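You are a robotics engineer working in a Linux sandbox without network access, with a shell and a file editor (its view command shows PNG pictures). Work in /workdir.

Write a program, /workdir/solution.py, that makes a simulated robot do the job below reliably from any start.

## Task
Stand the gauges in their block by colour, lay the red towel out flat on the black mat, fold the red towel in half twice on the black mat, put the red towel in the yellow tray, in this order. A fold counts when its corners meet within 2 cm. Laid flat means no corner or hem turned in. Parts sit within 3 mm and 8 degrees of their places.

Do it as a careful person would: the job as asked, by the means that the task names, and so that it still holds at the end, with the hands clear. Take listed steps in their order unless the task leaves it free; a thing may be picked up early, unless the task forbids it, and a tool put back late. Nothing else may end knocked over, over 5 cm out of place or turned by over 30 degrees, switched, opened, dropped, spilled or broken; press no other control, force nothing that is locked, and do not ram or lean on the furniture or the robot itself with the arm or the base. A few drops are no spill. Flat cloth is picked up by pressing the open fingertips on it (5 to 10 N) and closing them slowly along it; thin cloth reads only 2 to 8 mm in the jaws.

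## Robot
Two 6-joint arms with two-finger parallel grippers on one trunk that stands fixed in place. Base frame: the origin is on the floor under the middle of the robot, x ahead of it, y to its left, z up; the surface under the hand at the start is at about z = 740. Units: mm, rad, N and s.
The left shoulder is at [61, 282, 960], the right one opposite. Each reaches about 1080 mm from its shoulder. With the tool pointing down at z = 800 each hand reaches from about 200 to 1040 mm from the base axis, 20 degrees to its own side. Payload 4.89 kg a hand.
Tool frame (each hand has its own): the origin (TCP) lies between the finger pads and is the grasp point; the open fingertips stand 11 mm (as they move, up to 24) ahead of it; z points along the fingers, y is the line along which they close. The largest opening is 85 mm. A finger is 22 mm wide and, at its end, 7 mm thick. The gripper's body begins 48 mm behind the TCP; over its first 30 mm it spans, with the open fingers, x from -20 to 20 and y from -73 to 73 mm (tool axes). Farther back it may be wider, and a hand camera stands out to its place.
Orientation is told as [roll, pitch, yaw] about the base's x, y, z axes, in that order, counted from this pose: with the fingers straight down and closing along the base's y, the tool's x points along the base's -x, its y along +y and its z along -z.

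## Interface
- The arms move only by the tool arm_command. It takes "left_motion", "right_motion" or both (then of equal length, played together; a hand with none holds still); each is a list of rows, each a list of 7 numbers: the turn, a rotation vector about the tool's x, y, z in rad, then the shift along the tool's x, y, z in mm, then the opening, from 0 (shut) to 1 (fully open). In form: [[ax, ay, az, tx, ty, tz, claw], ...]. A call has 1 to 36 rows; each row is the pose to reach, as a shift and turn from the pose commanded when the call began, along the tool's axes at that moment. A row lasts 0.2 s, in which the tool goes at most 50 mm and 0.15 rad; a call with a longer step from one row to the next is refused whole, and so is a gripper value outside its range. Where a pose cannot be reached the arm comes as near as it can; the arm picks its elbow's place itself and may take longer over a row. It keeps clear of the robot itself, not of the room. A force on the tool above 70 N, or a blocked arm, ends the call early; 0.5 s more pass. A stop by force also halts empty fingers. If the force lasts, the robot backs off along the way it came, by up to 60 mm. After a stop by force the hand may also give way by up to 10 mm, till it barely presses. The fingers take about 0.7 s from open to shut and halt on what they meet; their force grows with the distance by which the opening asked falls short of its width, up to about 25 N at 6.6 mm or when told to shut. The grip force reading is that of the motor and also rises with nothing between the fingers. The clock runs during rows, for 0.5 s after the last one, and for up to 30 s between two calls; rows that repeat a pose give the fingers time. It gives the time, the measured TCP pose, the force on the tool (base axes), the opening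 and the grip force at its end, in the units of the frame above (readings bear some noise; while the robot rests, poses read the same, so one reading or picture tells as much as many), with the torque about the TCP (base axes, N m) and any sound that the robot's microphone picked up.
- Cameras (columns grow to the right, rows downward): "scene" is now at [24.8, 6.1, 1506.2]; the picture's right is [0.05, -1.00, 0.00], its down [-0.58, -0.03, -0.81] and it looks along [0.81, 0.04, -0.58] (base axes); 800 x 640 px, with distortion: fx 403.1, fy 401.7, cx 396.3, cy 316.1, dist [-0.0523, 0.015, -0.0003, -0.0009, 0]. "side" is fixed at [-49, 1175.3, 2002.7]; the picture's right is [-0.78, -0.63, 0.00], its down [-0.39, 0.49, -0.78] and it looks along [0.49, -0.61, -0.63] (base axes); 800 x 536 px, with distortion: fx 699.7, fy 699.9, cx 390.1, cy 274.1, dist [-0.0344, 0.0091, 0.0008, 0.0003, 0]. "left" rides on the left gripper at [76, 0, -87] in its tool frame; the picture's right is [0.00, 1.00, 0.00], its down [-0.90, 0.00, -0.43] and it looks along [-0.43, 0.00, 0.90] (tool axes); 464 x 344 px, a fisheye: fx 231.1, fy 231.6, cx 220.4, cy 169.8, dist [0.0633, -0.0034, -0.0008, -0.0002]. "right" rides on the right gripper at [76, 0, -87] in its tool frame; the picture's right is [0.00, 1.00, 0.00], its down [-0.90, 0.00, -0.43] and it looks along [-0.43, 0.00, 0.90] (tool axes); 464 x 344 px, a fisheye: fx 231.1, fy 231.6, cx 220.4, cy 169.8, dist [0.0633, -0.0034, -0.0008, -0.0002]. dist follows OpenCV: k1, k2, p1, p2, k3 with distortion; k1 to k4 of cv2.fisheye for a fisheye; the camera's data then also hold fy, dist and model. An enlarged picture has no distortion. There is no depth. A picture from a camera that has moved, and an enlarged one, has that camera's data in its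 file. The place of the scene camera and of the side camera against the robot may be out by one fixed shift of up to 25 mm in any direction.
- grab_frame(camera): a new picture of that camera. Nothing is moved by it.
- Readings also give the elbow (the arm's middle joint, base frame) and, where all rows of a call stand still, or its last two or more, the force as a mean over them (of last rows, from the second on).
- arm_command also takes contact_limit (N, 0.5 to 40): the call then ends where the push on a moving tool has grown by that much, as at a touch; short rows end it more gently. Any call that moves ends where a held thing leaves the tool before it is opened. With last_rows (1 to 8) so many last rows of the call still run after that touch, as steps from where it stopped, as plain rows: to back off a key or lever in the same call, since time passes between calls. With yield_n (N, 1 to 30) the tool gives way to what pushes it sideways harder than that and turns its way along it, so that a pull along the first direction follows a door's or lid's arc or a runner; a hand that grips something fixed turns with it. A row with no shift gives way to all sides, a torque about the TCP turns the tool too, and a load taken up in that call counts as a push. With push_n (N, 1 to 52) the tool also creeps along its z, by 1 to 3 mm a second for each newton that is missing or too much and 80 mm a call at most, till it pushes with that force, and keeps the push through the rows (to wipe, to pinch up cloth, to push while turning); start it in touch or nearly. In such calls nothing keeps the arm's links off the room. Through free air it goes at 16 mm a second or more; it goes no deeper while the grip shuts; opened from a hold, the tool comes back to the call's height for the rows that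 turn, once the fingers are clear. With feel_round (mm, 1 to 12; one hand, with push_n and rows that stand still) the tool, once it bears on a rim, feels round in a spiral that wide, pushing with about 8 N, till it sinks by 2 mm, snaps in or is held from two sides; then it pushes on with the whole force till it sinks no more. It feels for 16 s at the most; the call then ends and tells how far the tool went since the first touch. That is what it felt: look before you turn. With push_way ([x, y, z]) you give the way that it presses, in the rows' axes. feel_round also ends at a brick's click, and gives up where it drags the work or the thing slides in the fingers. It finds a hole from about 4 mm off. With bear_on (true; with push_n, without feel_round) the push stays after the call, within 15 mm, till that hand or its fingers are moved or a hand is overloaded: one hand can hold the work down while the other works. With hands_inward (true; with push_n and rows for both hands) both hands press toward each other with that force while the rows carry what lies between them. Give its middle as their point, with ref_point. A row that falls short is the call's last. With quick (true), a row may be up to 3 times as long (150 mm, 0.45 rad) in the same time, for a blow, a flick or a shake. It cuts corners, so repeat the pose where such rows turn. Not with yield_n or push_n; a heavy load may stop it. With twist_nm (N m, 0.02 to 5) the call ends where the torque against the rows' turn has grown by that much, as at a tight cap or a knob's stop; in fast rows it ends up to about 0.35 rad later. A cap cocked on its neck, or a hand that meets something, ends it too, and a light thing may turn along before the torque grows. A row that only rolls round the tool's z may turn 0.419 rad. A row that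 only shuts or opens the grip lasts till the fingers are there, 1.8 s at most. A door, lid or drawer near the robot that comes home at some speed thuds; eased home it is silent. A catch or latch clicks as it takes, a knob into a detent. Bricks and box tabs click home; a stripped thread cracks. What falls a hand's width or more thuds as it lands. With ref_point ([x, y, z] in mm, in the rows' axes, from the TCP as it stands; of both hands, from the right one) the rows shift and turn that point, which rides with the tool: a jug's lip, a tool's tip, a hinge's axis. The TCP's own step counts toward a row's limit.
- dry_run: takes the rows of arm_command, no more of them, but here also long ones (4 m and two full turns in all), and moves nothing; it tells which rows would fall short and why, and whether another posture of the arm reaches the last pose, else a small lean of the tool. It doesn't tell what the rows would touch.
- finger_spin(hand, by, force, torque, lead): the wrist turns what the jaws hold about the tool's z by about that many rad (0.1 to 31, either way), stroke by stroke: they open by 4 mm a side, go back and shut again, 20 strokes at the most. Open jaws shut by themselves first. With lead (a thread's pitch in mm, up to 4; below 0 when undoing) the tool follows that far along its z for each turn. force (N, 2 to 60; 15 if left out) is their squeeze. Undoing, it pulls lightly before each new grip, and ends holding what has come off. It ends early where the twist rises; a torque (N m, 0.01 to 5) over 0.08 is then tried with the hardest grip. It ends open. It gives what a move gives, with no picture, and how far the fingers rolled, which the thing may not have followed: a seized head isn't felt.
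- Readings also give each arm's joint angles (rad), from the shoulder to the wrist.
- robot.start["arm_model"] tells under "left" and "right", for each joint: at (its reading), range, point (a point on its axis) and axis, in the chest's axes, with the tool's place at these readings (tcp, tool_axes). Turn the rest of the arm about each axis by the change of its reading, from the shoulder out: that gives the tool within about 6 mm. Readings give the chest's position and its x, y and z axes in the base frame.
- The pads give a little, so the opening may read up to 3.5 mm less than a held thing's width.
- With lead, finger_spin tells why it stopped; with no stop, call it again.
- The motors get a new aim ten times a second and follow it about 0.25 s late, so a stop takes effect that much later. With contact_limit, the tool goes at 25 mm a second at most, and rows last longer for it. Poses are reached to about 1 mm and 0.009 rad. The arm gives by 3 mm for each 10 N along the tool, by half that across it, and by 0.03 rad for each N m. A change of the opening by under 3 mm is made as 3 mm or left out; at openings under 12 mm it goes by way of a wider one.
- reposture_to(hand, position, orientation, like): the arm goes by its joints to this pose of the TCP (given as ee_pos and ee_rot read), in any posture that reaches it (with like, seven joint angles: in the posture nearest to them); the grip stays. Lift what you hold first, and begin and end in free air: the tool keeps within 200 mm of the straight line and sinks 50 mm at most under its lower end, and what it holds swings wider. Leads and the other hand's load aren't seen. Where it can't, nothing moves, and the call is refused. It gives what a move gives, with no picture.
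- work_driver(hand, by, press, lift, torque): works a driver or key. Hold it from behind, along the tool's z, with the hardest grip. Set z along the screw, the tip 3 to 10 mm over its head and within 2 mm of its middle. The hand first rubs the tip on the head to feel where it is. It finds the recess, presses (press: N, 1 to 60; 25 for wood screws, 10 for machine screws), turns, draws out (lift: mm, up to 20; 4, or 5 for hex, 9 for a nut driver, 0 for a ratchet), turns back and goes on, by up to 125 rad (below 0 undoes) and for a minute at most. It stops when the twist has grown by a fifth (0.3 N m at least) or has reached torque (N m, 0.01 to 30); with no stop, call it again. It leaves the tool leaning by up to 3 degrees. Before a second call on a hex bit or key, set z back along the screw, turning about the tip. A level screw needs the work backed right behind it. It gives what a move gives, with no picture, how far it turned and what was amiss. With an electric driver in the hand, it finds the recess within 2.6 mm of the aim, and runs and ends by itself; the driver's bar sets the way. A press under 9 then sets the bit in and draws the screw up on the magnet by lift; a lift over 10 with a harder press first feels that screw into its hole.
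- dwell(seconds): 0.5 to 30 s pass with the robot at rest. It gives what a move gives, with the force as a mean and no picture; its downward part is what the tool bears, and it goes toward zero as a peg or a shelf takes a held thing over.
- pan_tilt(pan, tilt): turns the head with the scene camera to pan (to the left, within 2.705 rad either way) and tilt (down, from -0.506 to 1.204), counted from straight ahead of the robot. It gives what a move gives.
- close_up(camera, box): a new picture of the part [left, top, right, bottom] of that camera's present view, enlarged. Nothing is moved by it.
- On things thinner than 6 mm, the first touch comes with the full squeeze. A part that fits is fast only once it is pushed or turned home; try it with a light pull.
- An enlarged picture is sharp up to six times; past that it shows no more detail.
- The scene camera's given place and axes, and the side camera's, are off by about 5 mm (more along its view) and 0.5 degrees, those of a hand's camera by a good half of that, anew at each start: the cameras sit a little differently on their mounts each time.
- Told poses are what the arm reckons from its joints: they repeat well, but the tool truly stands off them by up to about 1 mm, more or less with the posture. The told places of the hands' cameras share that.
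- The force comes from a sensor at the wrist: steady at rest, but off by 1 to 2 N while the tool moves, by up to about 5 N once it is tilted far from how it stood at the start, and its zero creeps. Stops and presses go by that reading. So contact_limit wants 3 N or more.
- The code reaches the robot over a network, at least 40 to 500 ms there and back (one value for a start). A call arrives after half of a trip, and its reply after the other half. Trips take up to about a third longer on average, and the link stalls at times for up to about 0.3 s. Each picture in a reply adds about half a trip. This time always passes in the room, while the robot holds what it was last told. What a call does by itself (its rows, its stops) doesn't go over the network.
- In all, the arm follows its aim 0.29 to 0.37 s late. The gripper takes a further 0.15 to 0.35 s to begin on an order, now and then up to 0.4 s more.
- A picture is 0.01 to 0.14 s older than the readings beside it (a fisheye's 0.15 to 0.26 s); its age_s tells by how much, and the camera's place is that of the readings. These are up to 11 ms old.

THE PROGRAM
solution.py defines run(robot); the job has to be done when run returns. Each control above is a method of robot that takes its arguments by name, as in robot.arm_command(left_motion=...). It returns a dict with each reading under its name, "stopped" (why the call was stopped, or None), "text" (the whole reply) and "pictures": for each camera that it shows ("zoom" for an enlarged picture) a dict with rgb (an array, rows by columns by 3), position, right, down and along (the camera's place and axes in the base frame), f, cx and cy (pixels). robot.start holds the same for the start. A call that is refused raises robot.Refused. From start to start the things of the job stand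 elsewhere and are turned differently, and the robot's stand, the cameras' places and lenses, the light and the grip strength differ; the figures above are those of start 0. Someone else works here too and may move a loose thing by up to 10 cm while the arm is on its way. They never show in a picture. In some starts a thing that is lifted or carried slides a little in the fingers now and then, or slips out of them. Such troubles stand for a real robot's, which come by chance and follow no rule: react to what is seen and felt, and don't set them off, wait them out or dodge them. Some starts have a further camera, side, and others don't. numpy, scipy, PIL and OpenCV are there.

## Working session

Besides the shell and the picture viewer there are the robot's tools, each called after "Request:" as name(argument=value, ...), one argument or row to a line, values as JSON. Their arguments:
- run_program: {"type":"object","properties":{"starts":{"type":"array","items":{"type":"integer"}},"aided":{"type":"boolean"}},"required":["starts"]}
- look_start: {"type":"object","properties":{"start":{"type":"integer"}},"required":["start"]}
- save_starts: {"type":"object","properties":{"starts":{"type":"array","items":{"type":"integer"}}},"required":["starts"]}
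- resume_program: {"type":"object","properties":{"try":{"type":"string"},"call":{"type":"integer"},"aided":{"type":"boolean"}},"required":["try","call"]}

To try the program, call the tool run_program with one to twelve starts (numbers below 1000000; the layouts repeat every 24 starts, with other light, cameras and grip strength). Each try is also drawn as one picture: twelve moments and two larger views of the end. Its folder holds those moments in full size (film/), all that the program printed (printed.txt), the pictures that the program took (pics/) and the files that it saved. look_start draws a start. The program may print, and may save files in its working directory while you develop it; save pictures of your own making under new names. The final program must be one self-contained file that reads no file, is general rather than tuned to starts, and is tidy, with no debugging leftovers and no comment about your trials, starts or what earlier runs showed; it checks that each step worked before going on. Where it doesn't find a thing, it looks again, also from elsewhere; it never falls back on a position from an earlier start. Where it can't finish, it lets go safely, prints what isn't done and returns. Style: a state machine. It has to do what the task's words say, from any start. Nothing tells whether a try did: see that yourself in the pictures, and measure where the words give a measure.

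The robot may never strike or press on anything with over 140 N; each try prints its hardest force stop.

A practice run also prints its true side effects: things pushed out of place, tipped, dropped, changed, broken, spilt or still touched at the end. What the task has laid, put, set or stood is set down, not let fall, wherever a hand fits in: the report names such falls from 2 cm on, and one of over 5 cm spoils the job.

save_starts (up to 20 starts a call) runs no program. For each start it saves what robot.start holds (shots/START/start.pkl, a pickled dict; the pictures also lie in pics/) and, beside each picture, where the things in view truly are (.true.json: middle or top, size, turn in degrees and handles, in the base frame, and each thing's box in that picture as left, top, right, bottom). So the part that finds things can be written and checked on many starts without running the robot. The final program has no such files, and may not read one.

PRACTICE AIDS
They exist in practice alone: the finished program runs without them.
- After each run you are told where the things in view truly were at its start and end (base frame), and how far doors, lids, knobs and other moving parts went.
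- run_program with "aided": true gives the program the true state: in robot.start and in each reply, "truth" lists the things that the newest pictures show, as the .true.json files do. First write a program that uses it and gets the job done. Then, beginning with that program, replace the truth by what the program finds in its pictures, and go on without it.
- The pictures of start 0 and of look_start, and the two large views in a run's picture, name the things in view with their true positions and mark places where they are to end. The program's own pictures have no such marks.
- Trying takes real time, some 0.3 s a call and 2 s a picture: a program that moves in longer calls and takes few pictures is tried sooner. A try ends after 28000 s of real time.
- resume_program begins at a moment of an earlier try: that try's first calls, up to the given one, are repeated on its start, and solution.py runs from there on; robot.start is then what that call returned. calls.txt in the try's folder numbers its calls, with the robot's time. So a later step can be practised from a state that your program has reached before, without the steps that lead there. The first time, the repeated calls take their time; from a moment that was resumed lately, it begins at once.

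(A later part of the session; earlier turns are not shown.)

View /workdir/dev/v.png

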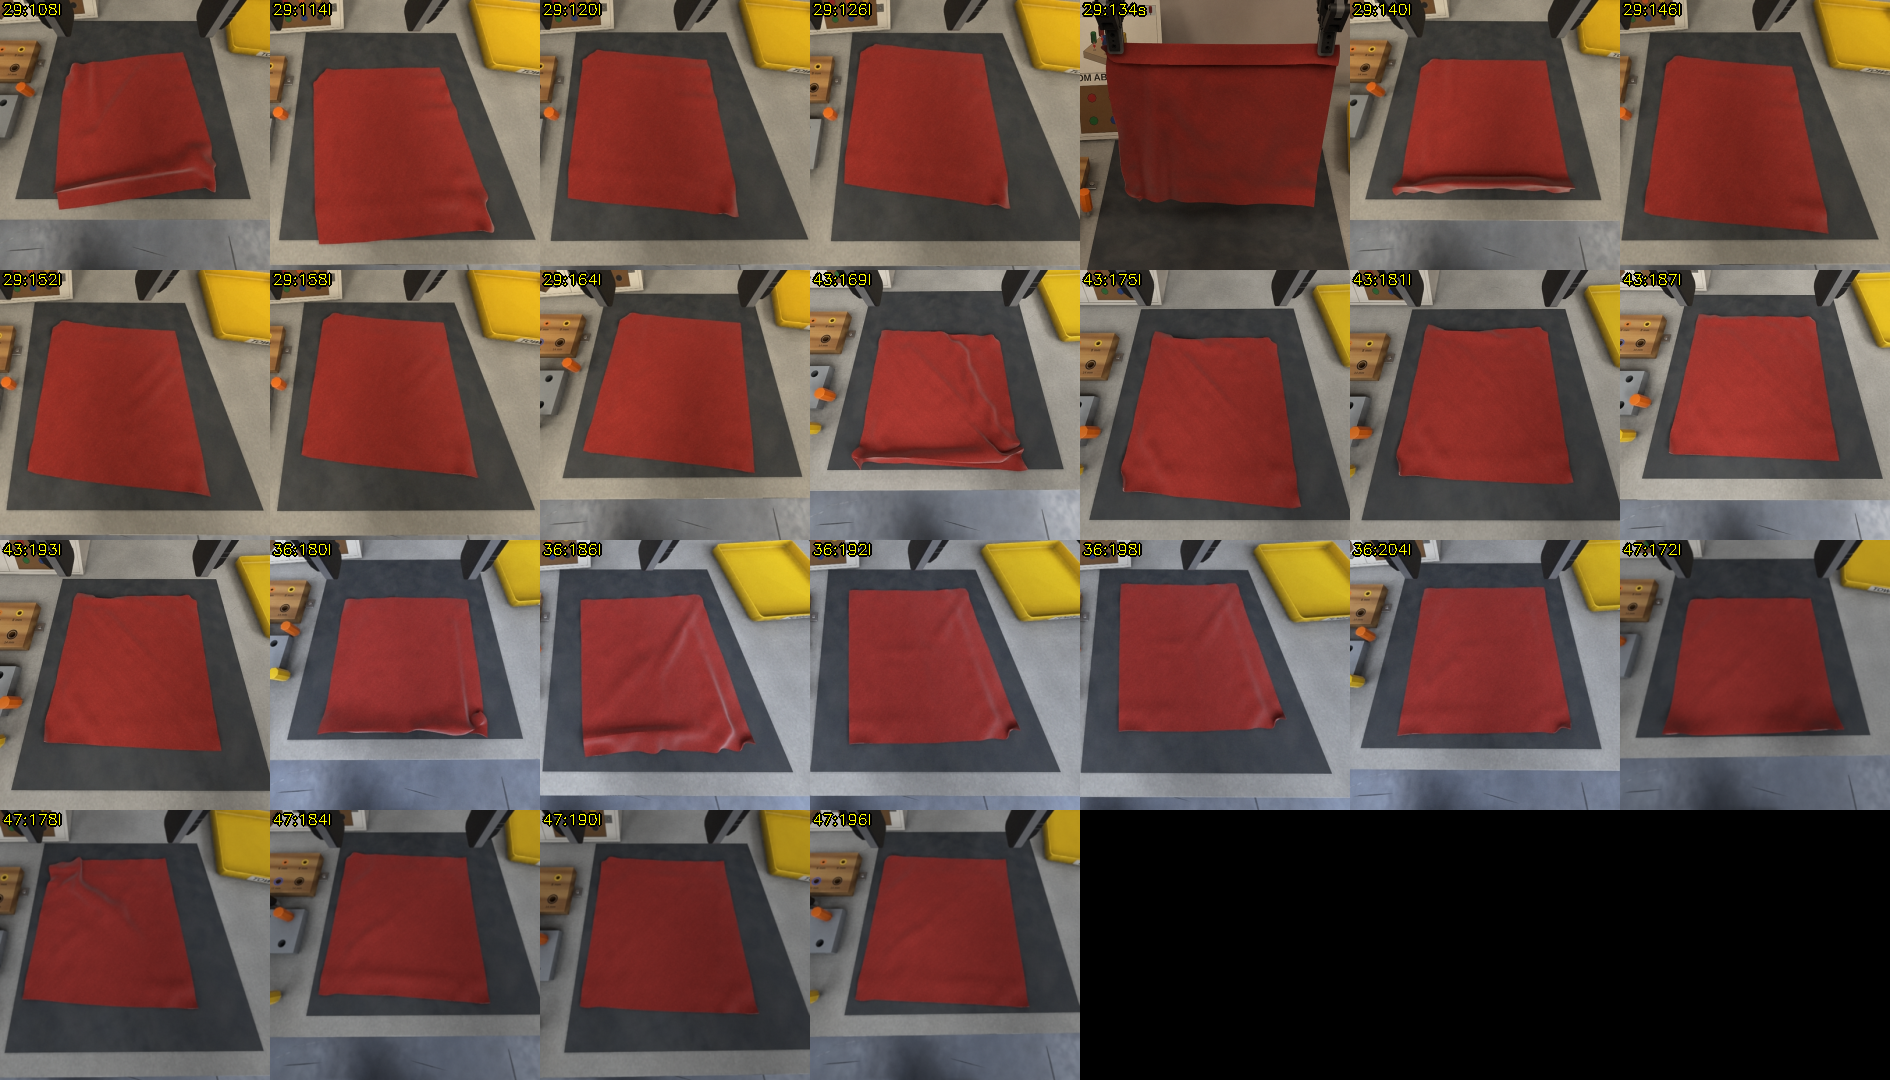

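```bash
cd /workdir; wc -l src/*.py; cat src/10_base.py
```

```text
   422 src/10_base.py
   286 src/20_gauge_vision.py
   398 src/30_gauge_work.py
   166 src/40_towel_vision.py
   199 src/50_towel_work.py
   334 src/55_towel_work.py
   152 src/60_job.py
    48 src/dev_hook.py
    16 src/y1.py
    25 src/z1.py
    10 src/z2.py
     5 src/z3.py
    79 src/zlib.py
  2140 total
import itertools

import numpy as np
import cv2
from scipy import ndimage, optimize
from scipy.spatial.transform import Rotation

TABLE = 740.0
HANDS = ("left", "right")
SIDE = {"left": 1.0, "right": -1.0}
UP = np.array([0.0, 0.0, 1.0])
TOOL_DOWN = np.diag([-1.0, 1.0, -1.0])
FULL_OPEN = 85.0
CAMERA = np.array([76.0, 0.0, -87.0])
CAMERA_AXES = np.array([[0.0, -0.902, -0.4317], [1.0, 0.0, 0.0], [0.0, -0.4317, 0.902]])
HOLD = (None, None, None)

# Hue, its spread, and the saturations between which a pixel begins to count.
HUES = {"red": (1, 8, 0.2, 0.55), "orange": (23, 4.5, 0.35, 0.68), "yellow": (48, 6, 0.25, 0.6),
        "green": (135, 20, 0.15, 0.45), "blue": (222, 14, 0.25, 0.52), "wood": (32.5, 5, 0.25, 0.42),
        "stand": (215, 35, 0.03, 0.08), "towel": (1, 12, 0.08, 0.42)}


class Failed(Exception):
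    """A step that could not be brought to its end."""


class Retry(Exception):
    """Something was not as expected: look again and choose anew."""


# ---------------------------------------------------------------- geometry

def vec(*parts):
    return np.hstack(parts).astype(float)


def unit(v):
    v = np.asarray(v, float)
    return v / (np.linalg.norm(v, axis=-1, keepdims=True) + 1e-12)


def norm(v):
    return np.linalg.norm(v, axis=-1)


def wrap(angle, period=2 * np.pi):
    return (angle + period / 2) % period - period / 2


def heading(v):
    return float(np.arctan2(v[1], v[0]))


def way(angle):
    return np.array([np.cos(angle), np.sin(angle), 0.0])


def turn(axis, angle):
    return Rotation.from_rotvec(np.asarray(axis, float) * angle).as_matrix()


def turn_between(a, b):
    return Rotation.from_matrix(a.T @ b).as_rotvec()


def tool(yaw=0.0, lean=0.0):
    """Tool axes: turned by yaw, the fingers leaning by lean towards the heading yaw."""
    return turn(UP, yaw) @ turn([0, 1, 0], -lean) @ TOOL_DOWN


def split(axes):
    """Tool axes as a yaw and a swing (a rotation vector) away from straight down."""
    pivot = np.cross(-UP, axes[:, 2])
    swing = unit(pivot) * np.arctan2(norm(pivot), -axes[2, 2])
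    return heading(-(turn(swing, -1) @ axes)[:, 0]), swing


def tip_ahead(width):
    """How far the fingertips stand ahead of the TCP at this opening."""
    sine = -0.096 + width / 114.3
    return 11.0 + 57.15 * (np.sqrt(1 - sine ** 2) - 0.766)


def arm_posture(hand, place, axes):
    """How far the arm's joints wind the tool round, the reach to spare (mm), and the wrist joints' places."""
    base = vec(60, 420 * SIDE[hand], 960)
    wrist = place - 242 * axes[:, 2]
    out = (wrist - base)[:2]
    bearing = heading(out) + np.arcsin(np.clip(134 * SIDE[hand] / norm(out), -1, 1))
    across = way(bearing + np.pi / 2)
    link = unit(np.cross(axes[:, 2], across))
    joint = wrist - 100 * link
    stretch = np.hypot((joint - base) @ way(bearing), joint[2] - base[2])
    roll = np.arctan2(link @ axes[:, 1], -link @ axes[:, 0])
    spare = min(816 - stretch, stretch - 200, (3.03 - abs(roll)) * 300, (0.92 - abs(axes[:, 2] @ across)) * 500)
    return bearing - roll, spare, np.array([wrist, joint, joint + across * SIDE[hand] * 127])


def spare_reach(hand, place, axes):
    return arm_posture(hand, place, axes)[1]


def within_reach(hand, place, axes):
    """The place, drawn towards the shoulder as far as the arm's length demands."""
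    inwards = unit(vec((60, 420 * SIDE[hand]) - place[:2], 0))
    for _ in range(40):
        if spare_reach(hand, place, axes) > 3 or spare_reach(hand, place + inwards, axes) <= spare_reach(hand, place, axes):
            break
        place = place + inwards * 4
    return place


def hand_points(width):
    """Points on the skin of the gripper and its camera, in the tool frame."""
    tip, inner, points = tip_ahead(width), width / 2, []
    for back in (0, 5, 10, 15, 20, 26, 32, 38, 46, 54, 62):
        outer = np.interp(back, (0, 18, 38, 66), (inner + 7.5, inner + 9, inner + 16, 70))
        half = np.interp(back, (20, 38, 54), (11, 14, 20))
        for y in np.linspace(inner, outer, 2 + int((outer - inner) / 14)):
            points += [(x, y * s, tip - back) for x in np.linspace(-half, half, 5) for s in (1, -1)]
    points += [(x, y, z) for x in (-20, 0, 20) for y in np.linspace(-73, 73, 13) for z in (-48, -63, -78)]
    points += [way(a) * 43 + UP * z for a in np.arange(16) * np.pi / 8 for z in range(-80, -200, -20)]
    points += [CAMERA + (x, y, z) for x in (-36, -18, 0, 20) for y in (-20, 0, 20) for z in (-24, -8, 10)]
    return np.array(points, float)


# ---------------------------------------------------------------- cameras

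class Picture:
    """A picture with its camera model."""

    def __init__(self, data):
        self.rgb = np.ascontiguousarray(data["rgb"])
        self.place = np.array(data["position"], float)
        axes = np.array([data["right"], data["down"], data["along"]], float).T
        u, _, vt = np.linalg.svd(axes)
        self.axes = u @ vt
        self.focal = np.array([data["f"], data.get("fy", data["f"])], float)
        self.centre = np.array([data["cx"], data["cy"]], float)
        self.model = data.get("model") if data.get("dist") is not None else None
        self.dist = np.array(data["dist"], float) if self.model else None
        self.size = np.array(self.rgb.shape[1::-1])
        self.told = (self.place, self.axes)
        self.white = np.full(3, 140.0)
        self.fingers = np.zeros(self.rgb.shape[:2], np.float32)
        self.maps = {}

    def mount(self, offset):
        """Correct the told pose by a shift and a turn in the camera's own axes."""
        place, axes = self.told
        self.place = place + axes @ offset[:3]
        self.axes = axes @ Rotation.from_rotvec(offset[3:]).as_matrix()
        return self

    def mark_fingers(self, place, axes, width):
        """Note which pixels of a hand camera's picture show that hand's own fingers."""
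        points = hand_points(width)
        for side in (1, -1):
            finger = points[(points[:, 1] * side > 0) & (points[:, 2] > -47)] * [1.1, 1.02, 1] + UP
            for part in (finger[finger[:, 2] > -12], finger[finger[:, 2] < 0]):
                part = part @ axes.T + place
                part = part[unit(part - self.place) @ self.axes[:, 2] > 0.1]
                if len(part):
                    cv2.fillConvexPoly(self.fingers, cv2.convexHull(self.pixel(part).astype(np.int32)), 1.0)

    def pixel(self, points):
        x, y, z = np.moveaxis((np.asarray(points, float) - self.place) @ self.axes, -1, 0)
        if self.model == "fisheye":
            r = np.hypot(x, y) + 1e-9
            t = np.arctan2(r, z)
            scale = t * np.polyval(vec(self.dist[::-1], 1), t * t) / r
            u, v = x * scale, y * scale
        else:
            z = np.maximum(z, 1e-3)
            u, v = x / z, y / z
            if self.model:
                k1, k2, p1, p2, k3 = self.dist
                r2 = u * u + v * v
                s = 1 + r2 * (k1 + r2 * (k2 + r2 * k3))
                u, v = (u * s + 2 * p1 * u * v + p2 * (r2 + 2 * u * u),
                        v * s + p1 * (r2 + 2 * v * v) + 2 * p2 * u * v)
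        return np.stack([u, v], -1) * self.focal + self.centre

    def ray(self, pixels):
        pixels = np.asarray(pixels, float)
        flat = (pixels.reshape(-1, 2) - self.centre) / self.focal
        if self.model == "fisheye":
            bent = norm(flat) + 1e-9
            t = bent.copy()
            for _ in range(12):
                t = bent / np.polyval(vec(self.dist[::-1], 1), t * t)
            rays = np.c_[flat * (np.sin(t) / bent)[:, None], np.cos(t)]
        else:
            if self.model:
                flat = cv2.undistortPoints(flat[:, None], np.eye(3), self.dist)[:, 0]
            rays = unit(np.c_[flat, np.ones(len(flat))])
        return (rays @ self.axes.T).reshape(pixels.shape[:-1] + (3,))

    def on_level(self, pixels, z):
        rays = self.ray(pixels)
        return self.place + rays * ((z - self.place[2]) / np.minimum(rays[..., 2:], -1e-3))

    def shows(self, points, margin=0):
        at = self.pixel(points)
        return np.all((at >= margin) & (at <= self.size - 1 - margin), axis=-1)

    def read(self, image, points, outside=0.0):
        """The values of an image of this picture's size at points of the room."""
        at = self.pixel(points).astype(np.float32)
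        flat = at.reshape(-1, 2)
        padded = np.pad(flat, ((0, -len(flat) % 256), (0, 0))).reshape(-1, 256, 2)
        values = cv2.remap(image, padded, None, cv2.INTER_LINEAR,
                           borderMode=cv2.BORDER_CONSTANT, borderValue=[outside] * 4)
        return values.reshape((-1,) + image.shape[2:])[:len(flat)].reshape(at.shape[:-1] + image.shape[2:])

    def likeness(self, name):
        """For each pixel, from 0 to 1, how well it fits a named colour."""
        if "hsv" not in self.maps:
            balanced = cv2.GaussianBlur((self.rgb / self.white).astype(np.float32), (0, 0), 0.8)
            self.maps["hsv"] = cv2.split(cv2.cvtColor(balanced, cv2.COLOR_RGB2HSV))
        if name not in self.maps:
            hue, saturation, value = self.maps["hsv"]
            if name == "black":
                fit = ramp(np.log(value + 0.02), np.log(0.8), np.log(0.28)) * ramp(saturation, 0.5, 0.3)
                fit = fit * (1 - self.fingers)
            elif name == "mat":
                fit = ramp(value, 0.75, 0.6) * ramp(saturation, 0.4, 0.25)
            else:
                middle, spread, pale, full = HUES[name]
                fit = (ramp(abs(wrap(hue - middle, 360)), 1.7 * spread, spread)
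                       * ramp(saturation, pale, full) * ramp(value, 0.1, 0.2))
                if name == "stand":
                    fit = fit * ramp(value, 0.65, 0.8) * ramp(saturation, 0.35, 0.25)
            self.maps[name] = fit.astype(np.float32)
        return self.maps[name]


def ramp(x, zero, one):
    return np.clip((x - zero) / (one - zero), 0, 1)


def level_grid(low, high, step, z):
    """Points on a level; rows run along x and columns along y."""
    x, y = np.meshgrid(np.arange(low[0], high[0], step), np.arange(low[1], high[1], step), indexing="ij")
    return np.stack([x, y, np.full_like(x, z, dtype=float)], -1)


def find_edges(view, image, points, normals, reach):
    """How far along each normal the image falls off most steeply, and by how much."""
    steps = np.linspace(-reach, reach, 33)
    profiles = view.read(image, points[:, None] + normals[:, None] * steps[:, None], np.nan)
    fall = np.nan_to_num(-ndimage.gaussian_filter1d(profiles, 1.3, axis=1, order=1, mode="nearest"))
    best = np.clip((fall * (1 - 0.6 * (steps / reach) ** 2)).argmax(1), 1, 31)
    before, peak, after = (fall[np.arange(len(best)), best + k] for k in (-1, 0, 1))
    between = np.clip(0.5 * (after - before) / np.maximum(2 * peak - before - after, 1e-6), -1, 1)
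    strength = np.clip(peak * max(3.3, 16.0 / reach), 0, 1)
    return steps[best] + between * reach / 16, strength


def solve_robustly(slopes, misses, weights, scale, damping):
    """Least squares in which misses far beyond scale count for little."""
    change, trust = np.zeros(slopes.shape[1]), weights
    for _ in range(5):
        change = np.linalg.solve(slopes.T @ (slopes * trust[:, None]) + np.diag(damping),
                                 slopes.T @ (trust * misses))
        trust = weights / (1 + ((misses - slopes @ change) / scale) ** 2) ** 2
    return change, trust


# ---------------------------------------------------------------- the robot

class Rig:
    """The robot, moved by poses in the base frame."""

    def __init__(self, robot):
        self.robot = robot
        self.now = dict(robot.start)
        self.views = {name: Picture(data) for name, data in robot.start["pictures"].items()}
        self.seat = {name: np.zeros(6) for name in self.views}
        self.white = {name: np.full(3, 140.0) for name in self.views}
        self.aim = {h: self.measured(h) for h in HANDS}
        self.opening = {h: min(FULL_OPEN, self.width(h)) for h in HANDS}

    def call(self, control, **arguments):
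        reply = getattr(self.robot, control)(**arguments)
        self.now.update({k: v for k, v in reply.items() if k != "pictures"})
        return reply

    def measured(self, hand):
        axes = Rotation.from_euler("xyz", self.now[hand + "_ee_rot"]).as_matrix() @ TOOL_DOWN
        return np.array(self.now[hand + "_ee_pos"], float), axes

    def width(self, hand):
        return float(self.now[hand + "_grip_width"])

    def force(self, hand):
        return np.array(self.now[hand + "_wrist_force"], float)

    def joints(self, hand):
        return np.array(self.now[hand + "_joint angles"], float)

    def rows(self, paths, step, settle=0):
        """Cut paths of (place, axes, opening) into poses a row apart, in step for both hands."""
        last = {h: (*self.aim[h], self.opening[h]) for h in paths}
        poses = {h: [] for h in paths}
        for i in range(max(len(path) for path in paths.values())):
            goal, turns, count = {}, {}, 1
            for h, path in paths.items():
                given = path[min(i, len(path) - 1)]
                place, axes, opening = (old if new is None else new for old, new in zip(last[h], given))
                goal[h] = (place if given[0] is None else within_reach(h, place, axes), axes, opening)
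                turns[h] = []
                for place, axes, _ in (last[h], goal[h]):
                    yaw, swing = split(axes)
                    winding = arm_posture(h, place, axes)[0]
                    turns[h].append(vec(winding + wrap(yaw - winding), swing))
                change = turns[h][1] - turns[h][0]
                count = max(count, norm(goal[h][0] - last[h][0]) / step,
                            (abs(change[0]) + norm(change[1:])) / 0.145)
            count = int(np.ceil(count - 1e-6))
            for h in paths:
                (p0, _, w0), (p1, _, w1), (t0, t1) = last[h], goal[h], turns[h]
                for share in np.arange(1, count + 1) / count:
                    t = t0 + (t1 - t0) * share
                    poses[h].append((p0 + (p1 - p0) * share, turn(t[1:], 1) @ tool(t[0]),
                                     w0 + (w1 - w0) * share))
            last = goal
        return {h: p + p[-1:] * settle for h, p in poses.items()}

    def play(self, poses, **options):
        """Send poses as rows; stop at the first call that ends early."""
        total = len(next(iter(poses.values())))
        for first in range(0, total, 36):
            motions = {}
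            for h, track in poses.items():
                place, axes = self.aim[h]
                motions[h + "_motion"] = [
                    vec(turn_between(axes, a), axes.T @ (p - place),
                        np.clip(w / FULL_OPEN, 0, 1)).tolist()
                    for p, a, w in track[first:first + 36]]
            reply = self.call("arm_command", **motions, **options)
            for h, track in poses.items():
                place, axes, self.opening[h] = track[first:first + 36][-1]
                got, got_axes = self.measured(h)
                strayed = norm(got - place) > 2.5 or norm(turn_between(axes, got_axes)) > 0.02
                self.aim[h] = (got, got_axes) if strayed or reply["stopped"] else (place, axes)
            if reply["stopped"]:
                break
        return reply

    def move(self, paths, step=48.0, settle=0, **options):
        return self.play(self.rows(paths, step, settle), **options)

    def go(self, hand, place=None, axes=None, opening=None, **options):
        return self.move({hand: [(place, axes, opening)]}, **options)

    def trim(self, hand, place, axes):
        """Come to a pose as exactly as the readings tell."""
        self.go(hand, place, axes, step=15, settle=2)
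        if norm(self.measured(hand)[0] - place) > 0.4:
            self.aim[hand] = self.measured(hand)
            self.go(hand, place, axes, step=15, settle=2)

    def travel(self, hand, place, axes, opening=None, height=890.0, settle=1):
        """Go to a pose by way of a safe height."""
        here = self.aim[hand][0]
        path = []
        if here[2] < height - 1:
            path += [(vec(here[:2], height), None, None)] * 2
        path.append((vec(place[:2], max(place[2], height)), axes, opening))
        if place[2] < height - 1:
            path += [HOLD, HOLD, (place, axes, opening)]
        return self.move({hand: path}, settle=settle)

    def squeeze(self, hand, opening, rows=5):
        return self.move({hand: [(None, None, opening)]}, settle=rows)

    def develop(self, camera, data):
        view = Picture(data).mount(self.seat[camera])
        view.white = self.white[camera]
        if camera in HANDS:
            view.mark_fingers(*self.measured(camera), self.width(camera))
        return view

    def look(self, camera):
        self.views[camera] = self.develop(camera, self.call("grab_frame", camera=camera)["pictures"][camera])
        return self.views[camera]

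    def zoom(self, camera, points, margin=4):
        """An enlarged picture of these points of the room."""
        lens = self.views[camera]
        if camera in HANDS:
            place, axes = self.measured(camera)
            lens.told = (place + axes @ CAMERA, axes @ CAMERA_AXES)
            lens.mount(self.seat[camera])
        at = lens.pixel(points)
        low = np.clip(at.min(0) - margin, 0, lens.size - 41)
        high = np.clip(at.max(0) + margin, low + 40, lens.size - 1)
        box = [int(b) for b in vec(low, high)]
        return self.develop(camera, self.call("close_up", camera=camera, box=box)["pictures"]["zoom"])

    def balance(self, camera, view, low, high):
        """Take the bare table top in this picture as grey."""
        grid = level_grid(low, high, 6, TABLE).reshape(-1, 3)
        colours = view.read(view.rgb, grid[view.shows(grid)]).astype(float)
        colours = colours[colours.min(1) > 0.72 * colours.max(1)]
        if len(colours) > 50:
            bright = colours.sum(1)
            self.white[camera] = np.median(colours[bright > 0.75 * np.percentile(bright, 85)], axis=0)
        view.white, view.maps = self.white[camera], {}


def viewpoint(target, distance, yaw=0.0, slant=0.0):
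    """The tool pose from which its camera sees the target, clear of the fingers, at this slant."""
    axes = tool(yaw, slant - 0.2)
    sight = turn(UP, yaw) @ vec(np.sin(slant), 0, -np.cos(slant))
    return target - sight * distance - axes @ CAMERA, axes


def box_around(centre, half):
    return np.array([centre + np.array([x, y, z]) * half for x in (-1, 1) for y in (-1, 1) for z in (-1, 1)])
```

```bash
cd /workdir; cat src/40_towel_vision.py
```

```text
# ---------------------------------------------------------------- seeing the towel, the mat and the tray

MAT_TOP = TABLE + 2.0
MAT_HALF = 220.0
TRAY_HALF = 120.0
TRAY_RIM = TABLE + 30.0
TOWEL_SIDE = 328.0
AHEAD = way(0.0)
LEFT = way(np.pi / 2)


class Outline:
    """The largest patch of a colour on a level: a closed line of points 1 mm apart, anticlockwise."""

    def __init__(self, view, colour, low, high, z=MAT_TOP + 1):
        self.grid = level_grid(low, high, 1.0, z)
        patch = (view.read(view.likeness(colour), self.grid) > 0.5).astype(np.uint8)
        patch = cv2.morphologyEx(patch, cv2.MORPH_CLOSE, np.ones((3, 3), np.uint8))
        patch = cv2.morphologyEx(patch, cv2.MORPH_OPEN, np.ones((3, 3), np.uint8))
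        lines = cv2.findContours(patch, cv2.RETR_EXTERNAL, cv2.CHAIN_APPROX_NONE)[0]
        line = max(lines, key=cv2.contourArea, default=None)
        if line is None or cv2.contourArea(line) < 3000:
            raise Retry(f"no {colour} patch is in sight")
        self.mask = cv2.drawContours(np.zeros_like(patch), [line], -1, 1, -1)
        self.area = float(self.mask.sum())
        self.middle = self.grid[self.mask > 0].mean(0)
        self.shade = view.read(np.log(view.rgb.sum(2) + 20.0).astype(np.float32), self.grid)
        points = ndimage.gaussian_filter1d(line[:, 0, ::-1] + np.array(low, float), 1.0, axis=0, mode="wrap")
        if cv2.contourArea(points.astype(np.float32), True) < 0:
            points = points[::-1]
        run = vec(0, np.cumsum(norm(np.diff(points, axis=0))))
        marks = np.arange(0, run[-1], 1.0)
        self.points = np.c_[np.interp(marks, run, points[:, 0]), np.interp(marks, run, points[:, 1]),
                            np.full(len(marks), z)]
        index = np.arange(len(marks))
        self.normals = unit(np.cross(self.at(index + 7) - self.at(index - 7), UP))
        beyond = self.points + self.normals * 3
        hidden = (view.read(view.fingers, beyond, 1.0) > 0.5) | np.any(
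            (beyond[:, :2] < low) | (beyond[:, :2] > high), axis=1)
        self.whole = hidden.sum() < 5

    def at(self, index):
        return self.points[np.asarray(index, int) % len(self.points)]

    def nearest(self, point):
        return self.points[norm(self.points - point).argmin()]

    def line(self, first, last):
        """A straight line through a stretch: a point, its direction from first to last, and the worst miss."""
        points = self.at(np.linspace(first, last, 24))
        centre = points.mean(0)
        along = np.linalg.svd(points - centre)[2][0]
        along = along * np.sign(along @ (points[-1] - points[0]))
        return centre, along, norm(np.cross(points - centre, along)).max()

    def corners(self):
        """The places where the line turns outwards."""
        index = np.arange(len(self.points))
        before, after = self.points - self.at(index - 22), self.at(index + 22) - self.points
        bend = np.arctan2(np.cross(before, after)[:, 2], np.sum(before * after, 1))
        peaks = (bend > min(0.6, 0.9 * bend.max())) & (bend == ndimage.maximum_filter1d(bend, 31, mode="wrap"))
        return [Corner(self, i) for i in index[peaks]]

    def roughness(self, point, radius=75.0):
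        """How much folds and ridges mottle the cloth round a point."""
        slope = ndimage.gaussian_gradient_magnitude(self.shade, 1.0)
        inner = (cv2.erode(self.mask, np.ones((9, 9), np.uint8)) > 0) & (norm(self.grid - point) < radius)
        return float(np.sqrt(np.mean(slope[inner] ** 2))) if inner.any() else 1.0


class Corner:
    """A corner of an outline; its flaw tells how far it is from a clean, square one."""

    def __init__(self, outline, index):
        fits = [outline.line(index + sense * 7, index + sense * 42) for sense in (1, -1)]
        (p, a, _), (q, b, _) = fits
        self.sides = np.array([a, b])
        self.inward = unit(a + b)
        meet = p + a * np.cross(q - p, b)[2] / max(np.cross(a, b)[2], 0.2)
        blunt = norm(meet - outline.at(index))
        self.place = meet if blunt < 6 else outline.at(index)
        self.flaw = abs(np.arcsin(np.clip(a @ b, -1, 1))) / 0.25 + max(f[2] for f in fits) / 3 + blunt / 7


class Quad:
    """Straight lines through the far, left, near and right side of an outline.

    Corner k is where side k meets the next one.
    """

    def __init__(self, outline):
        self.outline = outline
        self.yaw = np.angle(np.sum((outline.normals[:, 0] + 1j * outline.normals[:, 1]) ** 4)) / 4
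        offsets = outline.points - outline.middle
        lines = []
        for k in range(4):
            out, along = way(self.yaw + k * np.pi / 2), way(self.yaw + (k + 1) * np.pi / 2)
            depth = offsets @ out
            on = (outline.normals @ out > 0.9) & (depth > depth.max() - 35)
            slopes, fit = np.c_[np.ones(on.sum()), offsets[on] @ along], np.zeros(2)
            weights = np.ones(on.sum())
            for _ in range(6):
                fit = solve_robustly(slopes, depth[on] - depth.max(), weights, 50.0, [0.1, 3e3])[0]
                weights = 0.02 + ramp(depth[on] - depth.max() - slopes @ fit, -4, -1)
            lines.append(vec((out - along * fit[1])[:2], depth.max() + fit[0]))
        pairs = [np.array([lines[k], lines[(k + 1) % 4]]) for k in range(4)]
        self.corners = np.array([outline.middle + vec(np.linalg.solve(p[:, :2], p[:, 2]), 0) for p in pairs])
        self.centre = self.corners.mean(0)
        self.lengths = norm(self.corners - np.roll(self.corners, 1, axis=0))
        self.gaps = self.corners - [outline.nearest(corner) for corner in self.corners]
        polygon = self.corners[:, :2].astype(np.float32)
        self.bulge = max(abs(cv2.pointPolygonTest(polygon, tuple(p[:2]), True)) for p in outline.points[::4])

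    def side(self, k):
        """The middle of a side, on the outline itself, and the side's outward direction."""
        first, last = self.corners[k - 1], self.corners[k]
        along, middle = unit(last - first), (first + last) / 2
        out = np.cross(along, UP)
        offsets = self.outline.points - middle
        near = (abs(offsets @ along) < 30) & (abs(offsets @ out) < 40)
        return middle + out * (np.median(offsets[near] @ out) if near.any() else 0.0), out

    def missing(self):
        """For each corner, the way from the cloth to where that corner of the open towel belongs."""
        ways = self.gaps.copy()
        rough = [self.outline.roughness(corner) for corner in self.corners]
        for k in range(4):
            end, other = (k, k - 1) if rough[k] > rough[k - 1] else (k - 1, k)
            ways[end] += unit(self.corners[end] - self.corners[other]) * max(0.0, TOWEL_SIDE - self.lengths[k])
        return ways


def find_mat(view, low, high):
    """The middle of the black mat, or None."""
    step = 4.0
    span = int(MAT_HALF / step) + 6
    grid = level_grid(np.array(low) - span * step, np.array(high) + span * step, step, MAT_TOP)
    dark = (view.read(view.likeness("mat"), grid, 0.5) - 0.5).astype(np.float32)
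    edge = abs(level_grid([-span * step] * 2, [(span + 0.5) * step] * 2, step, 0)).max(-1) - MAT_HALF
    shape = np.where(edge > 0, -1.0, np.where(edge > -24, 1.0, 0.1)).astype(np.float32)
    scores = cv2.matchTemplate(dark, shape, cv2.TM_CCORR) / (0.5 * abs(shape).sum())
    i, j = np.unravel_index(scores.argmax(), scores.shape)
    return grid[i + span, j + span] if scores[i, j] > 0.3 else None


class Tray:
    """The yellow tray: its middle, and the direction into it over the rim that faces the robot."""

    def __init__(self, view, low, high):
        outline = Outline(view, "yellow", low, high, (TABLE + TRAY_RIM) / 2)
        centre, size, angle = cv2.minAreaRect(outline.points[:, :2].astype(np.float32))
        log('tray', np.array(centre), np.array(size), float(np.degrees(wrap(np.radians(angle), np.pi / 2))), outline.whole, (truth(None, 'towel tray') or {}).get('top'))
        if not 2 * TRAY_HALF - 25 < min(size) <= max(size) < 2 * TRAY_HALF + 85:
            raise Retry("the tray is not in clear view")
        self.centre, self.inward = vec(centre, MAT_TOP), way(wrap(np.radians(angle), np.pi / 2))

    def spread(self, points):
        """How far points lie from the middle, counted towards the nearest rim."""
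        return abs((points - self.centre) @ turn(UP, heading(self.inward)))[..., :2].max(-1)

    def distance(self, points):
        """Distance of points from the rim."""
        return np.hypot(np.maximum(abs(self.spread(points) - TRAY_HALF) - 4, 0),
                        np.maximum(points[..., 2] - TRAY_RIM, 0))
```

```bash
cd /workdir; cat src/50_towel_work.py
```

```text
# ---------------------------------------------------------------- handling cloth

CORNER_GRIPS = ((29, 48.0), (34, 56.0), (24, 38.0))
PRESS = 7.0


def bearing_of(hand, spot):
    return heading(spot[:2] - (60, 420 * SIDE[hand]))


def fingertips_at(hand, spot, yaw, opening=0.0, level=False):
    """The most upright pose that reaches a spot with the fingertips; level keeps both tips equally high."""
    outwards = way(bearing_of(hand, spot))
    towards = way(yaw) * np.sign(way(yaw) @ outwards) if level else outwards
    for lean in np.arange(0, 0.85 if level else 1.3, 0.04):
        axes = turn(np.cross(towards, UP), lean) @ tool(yaw)
        place = spot - axes[:, 2] * tip_ahead(opening) + UP * 11 * abs(axes[2, 0])
        if spare_reach(hand, place, axes) > 10:
            return place, axes
    raise Retry("a part of the towel is out of reach")


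def on_fingertip_edge(spot, yaw, lean, opening):
    """The leaning pose whose fingertips lie level with a spot and begin there, as seen along yaw."""
    axes = tool(yaw, lean)
    lower = way(yaw) * 22 + axes[:, 0] * 11 if lean < 0 else -axes[:, 0] * 11
    return spot + lower - axes[:, 2] * tip_ahead(opening), axes


class ClothHands:
    """Both hands as tools for cloth: they look, pinch, carry, rub and let go."""

    def __init__(self, rig):
        self.rig = rig
        self.yaw = dict.fromkeys(HANDS, 0.0)
        self.twist = dict.fromkeys(HANDS, 0.0)
        self.obstacles = {}

    def has_room(self, place, axes, opening):
        points = hand_points(opening) @ axes.T + place
        return all(thing.distance(points).min() > 4 for thing in self.obstacles.values())

    def park(self, *hands):
        paths = {}
        for hand in hands:
            here, place = self.rig.aim[hand][0], vec(490, SIDE[hand] * 590, 1020)
            if norm(here - place) > 10:
                paths[hand] = [(vec(here[:2], max(here[2], 900)), None, None), (place, tool(), None)]
        if paths:
            self.rig.move(paths)

    def overhead(self, hand, centre, half):
        """A picture of a patch of the table, from as straight above as the hand's reach allows."""
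        for slant, aside in ((s, a) for s in np.arange(0.25, 1.0, 0.1) for a in (0, 50, 100, 150)):
            place, axes = viewpoint(centre + LEFT * SIDE[hand] * aside, 2.05 * half, 0.0, slant)
            if spare_reach(hand, place, axes) > 8:
                break
        self.rig.travel(hand, place, axes, FULL_OPEN, settle=2)
        return self.rig.zoom(hand, box_around(centre, vec(half, half + 20, 0)))

    def watch(self, hand, centre, half):
        """The towel's outline; if the picture cuts it off, another is taken from farther away."""
        for half in (half, half + 50):
            centre = vec(centre[:2], MAT_TOP)
            view = self.overhead(hand, centre, half)
            outline = Outline(view, "towel", centre[:2] - half - 50, centre[:2] + half + 50)
            log('outline', hand, round(outline.area / TOWEL_SIDE ** 2, 3), outline.whole, tnote())
            if outline.whole or any(self.holds(other) for other in HANDS):
                break
            centre = (outline.points.min(0) + outline.points.max(0)) / 2
        return outline

    def holds(self, hand):
        return self.rig.opening[hand] == 0 and self.rig.width(hand) > 0.5

    def tips(self, hand):
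        place, axes = self.rig.measured(hand)
        return place + axes[:, 2] * tip_ahead(0) - UP * 11 * abs(axes[2, 0])

    def hover(self, poses, height=5.0):
        """Bring each hand from above to just over its (place, axes, opening)."""
        if not all(self.has_room(*pose) for pose in poses.values()):
            raise Retry("there is no room for a hand at the towel")
        aim = self.rig.aim
        self.rig.move({hand: [(vec(aim[hand][0][:2], max(aim[hand][0][2], 870)), None, None),
                              (vec(place[:2], 870), axes, opening), HOLD, (place + UP * height, axes, None)]
                       for hand, (place, axes, opening) in poses.items()}, settle=2)
        for hand, (place, _, _) in poses.items():
            if norm((self.rig.measured(hand)[0] - place)[:2]) > 6:
                raise Retry("a hand did not get to the towel")

    def press(self, paths, force=PRESS, step=4.0, stay=False):
        """Follow paths while bearing on the cloth; with stay the push lasts after the move."""
        rig = self.rig
        poses = rig.rows(paths, step)
        reply = rig.play(poses, push_n=force, bear_on=stay)
        for hand, track in poses.items():
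            rig.aim[hand] = (rig.measured(hand)[0], track[-1][1])
        return reply

    def gather(self, hands):
        """Press the open fingertips on the cloth, close them and lift a little; tells whether all hold."""
        rig = self.rig
        shares = vec(np.ones(7), np.linspace(1, 0, 9)[1:], np.zeros(3))
        openings = {hand: rig.opening[hand] for hand in hands}
        for _ in range(3):
            reply = self.press({hand: [(None, None, opening * share) for share in shares]
                                for hand, opening in openings.items()})
            if not reply["stopped"]:
                break
            openings = {hand: rig.width(hand) for hand in hands}
            rig.opening.update(openings)
        rig.move({hand: [(rig.aim[hand][0] + UP * 15, None, 0.0)] for hand in hands}, step=10, settle=1)
        log('pinched', [(h, self.tips(h).round(), rig.width(h)) for h in hands], tnote())
        return all(self.holds(hand) for hand in hands)

    def pinch(self, grips, height=5.0):
        """Pinch with each hand at its (spot, yaw, opening)."""
        self.hover({hand: (*fingertips_at(hand, spot, yaw, opening, True), opening)
                    for hand, (spot, yaw, opening) in grips.items()}, height)
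        self.yaw.update({hand: yaw for hand, (_, yaw, _) in grips.items()})
        return self.gather(list(grips))

    def corner_grip(self, hand, corner, size, body=1):
        """A grip that closes along one hem of a corner; body is +1 if the towel is to lie beyond the hands."""
        inset, opening = CORNER_GRIPS[size % len(CORNER_GRIPS)]
        for twist in np.array([-1, 1, 3]) * SIDE[hand] * body * np.pi / 4:
            yaw, bend = heading(corner.inward) + twist, wrap(twist, np.pi)
            spot = (corner.place + way(heading(corner.inward) - bend) * inset
                    + way(heading(corner.inward) + bend) * 16)
            try:
                place, axes = fingertips_at(hand, spot, yaw, opening, True)
            except Retry:
                continue
            if norm(split(axes)[1]) < 0.6 and self.has_room(place, axes, opening):
                self.twist[hand] = twist
                return spot, yaw, opening
        return None

    def carry(self, poses):
        """Play rows with cloth in the fingers, and go on after a stop that left the grip as it was."""
        rig = self.rig
        for _ in range(4):
            stopped = rig.play(poses)["stopped"]
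            if not all(self.holds(hand) for hand in poses):
                raise Retry("the towel has slipped from the fingers")
            if not stopped:
                return
            log('carry stopped', stopped)
            if max(norm(rig.force(hand)) for hand in poses) > 20:
                break
            done = np.argmin(sum(norm(np.array([pose[0] for pose in track]) - rig.aim[hand][0])
                                 for hand, track in poses.items()))
            poses = rig.rows({hand: track[done:] for hand, track in poses.items()}, 48.0)
        raise Retry("something is in the way of the hands")

    def move_tips(self, routes, step=30.0, settle=0):
        """Carry the cloth through spots, each hand at the yaw that is set for it."""
        self.carry(self.rig.rows({hand: [(*fingertips_at(hand, spot, self.yaw[hand]), None) for spot in spots]
                                  for hand, spots in routes.items()}, step, settle))

    def release(self, *hands, opening=FULL_OPEN):
        """Open the fingers, give the cloth time to settle, and lift the hands straight up."""
        rig = self.rig
        rig.move({hand: [(None, None, opening)] for hand in hands}, settle=6)
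        rig.move({hand: [(rig.aim[hand][0] + UP * 70, None, None)] for hand in hands}, step=20)

    def rub(self, strokes):
        """Press the closed fingertips on the cloth and draw them from one spot to another."""
        rig, poses = self.rig, {}
        for hand, (start, end) in strokes.items():
            far = max((start, end), key=lambda spot: norm(spot[:2] - (60, 420 * SIDE[hand])))
            place, axes = fingertips_at(hand, far, bearing_of(hand, far), 0.0, True)
            poses[hand] = (place + start - far, axes, 0.0)
        self.hover(poses)
        self.press({hand: [HOLD] * 6 + [(rig.aim[hand][0] + end - start, None, None)] + [HOLD] * 2
                    for hand, (start, end) in strokes.items()}, 5.0, 6.0)
        rig.move({hand: [(rig.aim[hand][0] + UP * 15, None, None), (rig.aim[hand][0] + UP * 80, None, 30.0)]
                  for hand in strokes}, step=30)

    def scoop(self, hand, edge, out):
        """Pinch a folded edge: one fingertip stays on the cloth while the other shoves the edge towards it."""
        rig, opening = self.rig, 46.0
        self.yaw[hand] = heading(out) + np.pi / 2
        axes = turn(np.cross(UP, out), 0.13) @ tool(self.yaw[hand])
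        outer = axes[:, 1] * np.sign(axes[:, 1] @ out) * opening / 2
        place = vec((edge + out * 5)[:2], MAT_TOP) - axes[:, 2] * tip_ahead(opening) - outer
        if spare_reach(hand, place, axes) < 8:
            return self.pinch({hand: (edge - out * 14, heading(out), 56.0)})
        self.hover({hand: (place, axes, opening)}, 3.0)
        self.press({hand: [HOLD] * 8}, stay=True)
        start = rig.aim[hand][0]
        self.press({hand: [(start - out * opening / 2 * (1 - share), None, opening * share)
                           for share in vec(np.linspace(1, 0, 15)[1:], 0, 0, 0)]})
        rig.go(hand, rig.aim[hand][0] + UP * 12, opening=0.0, step=10, settle=2)
        log('scooped', rig.width(hand), tnote())
        return self.holds(hand)
```

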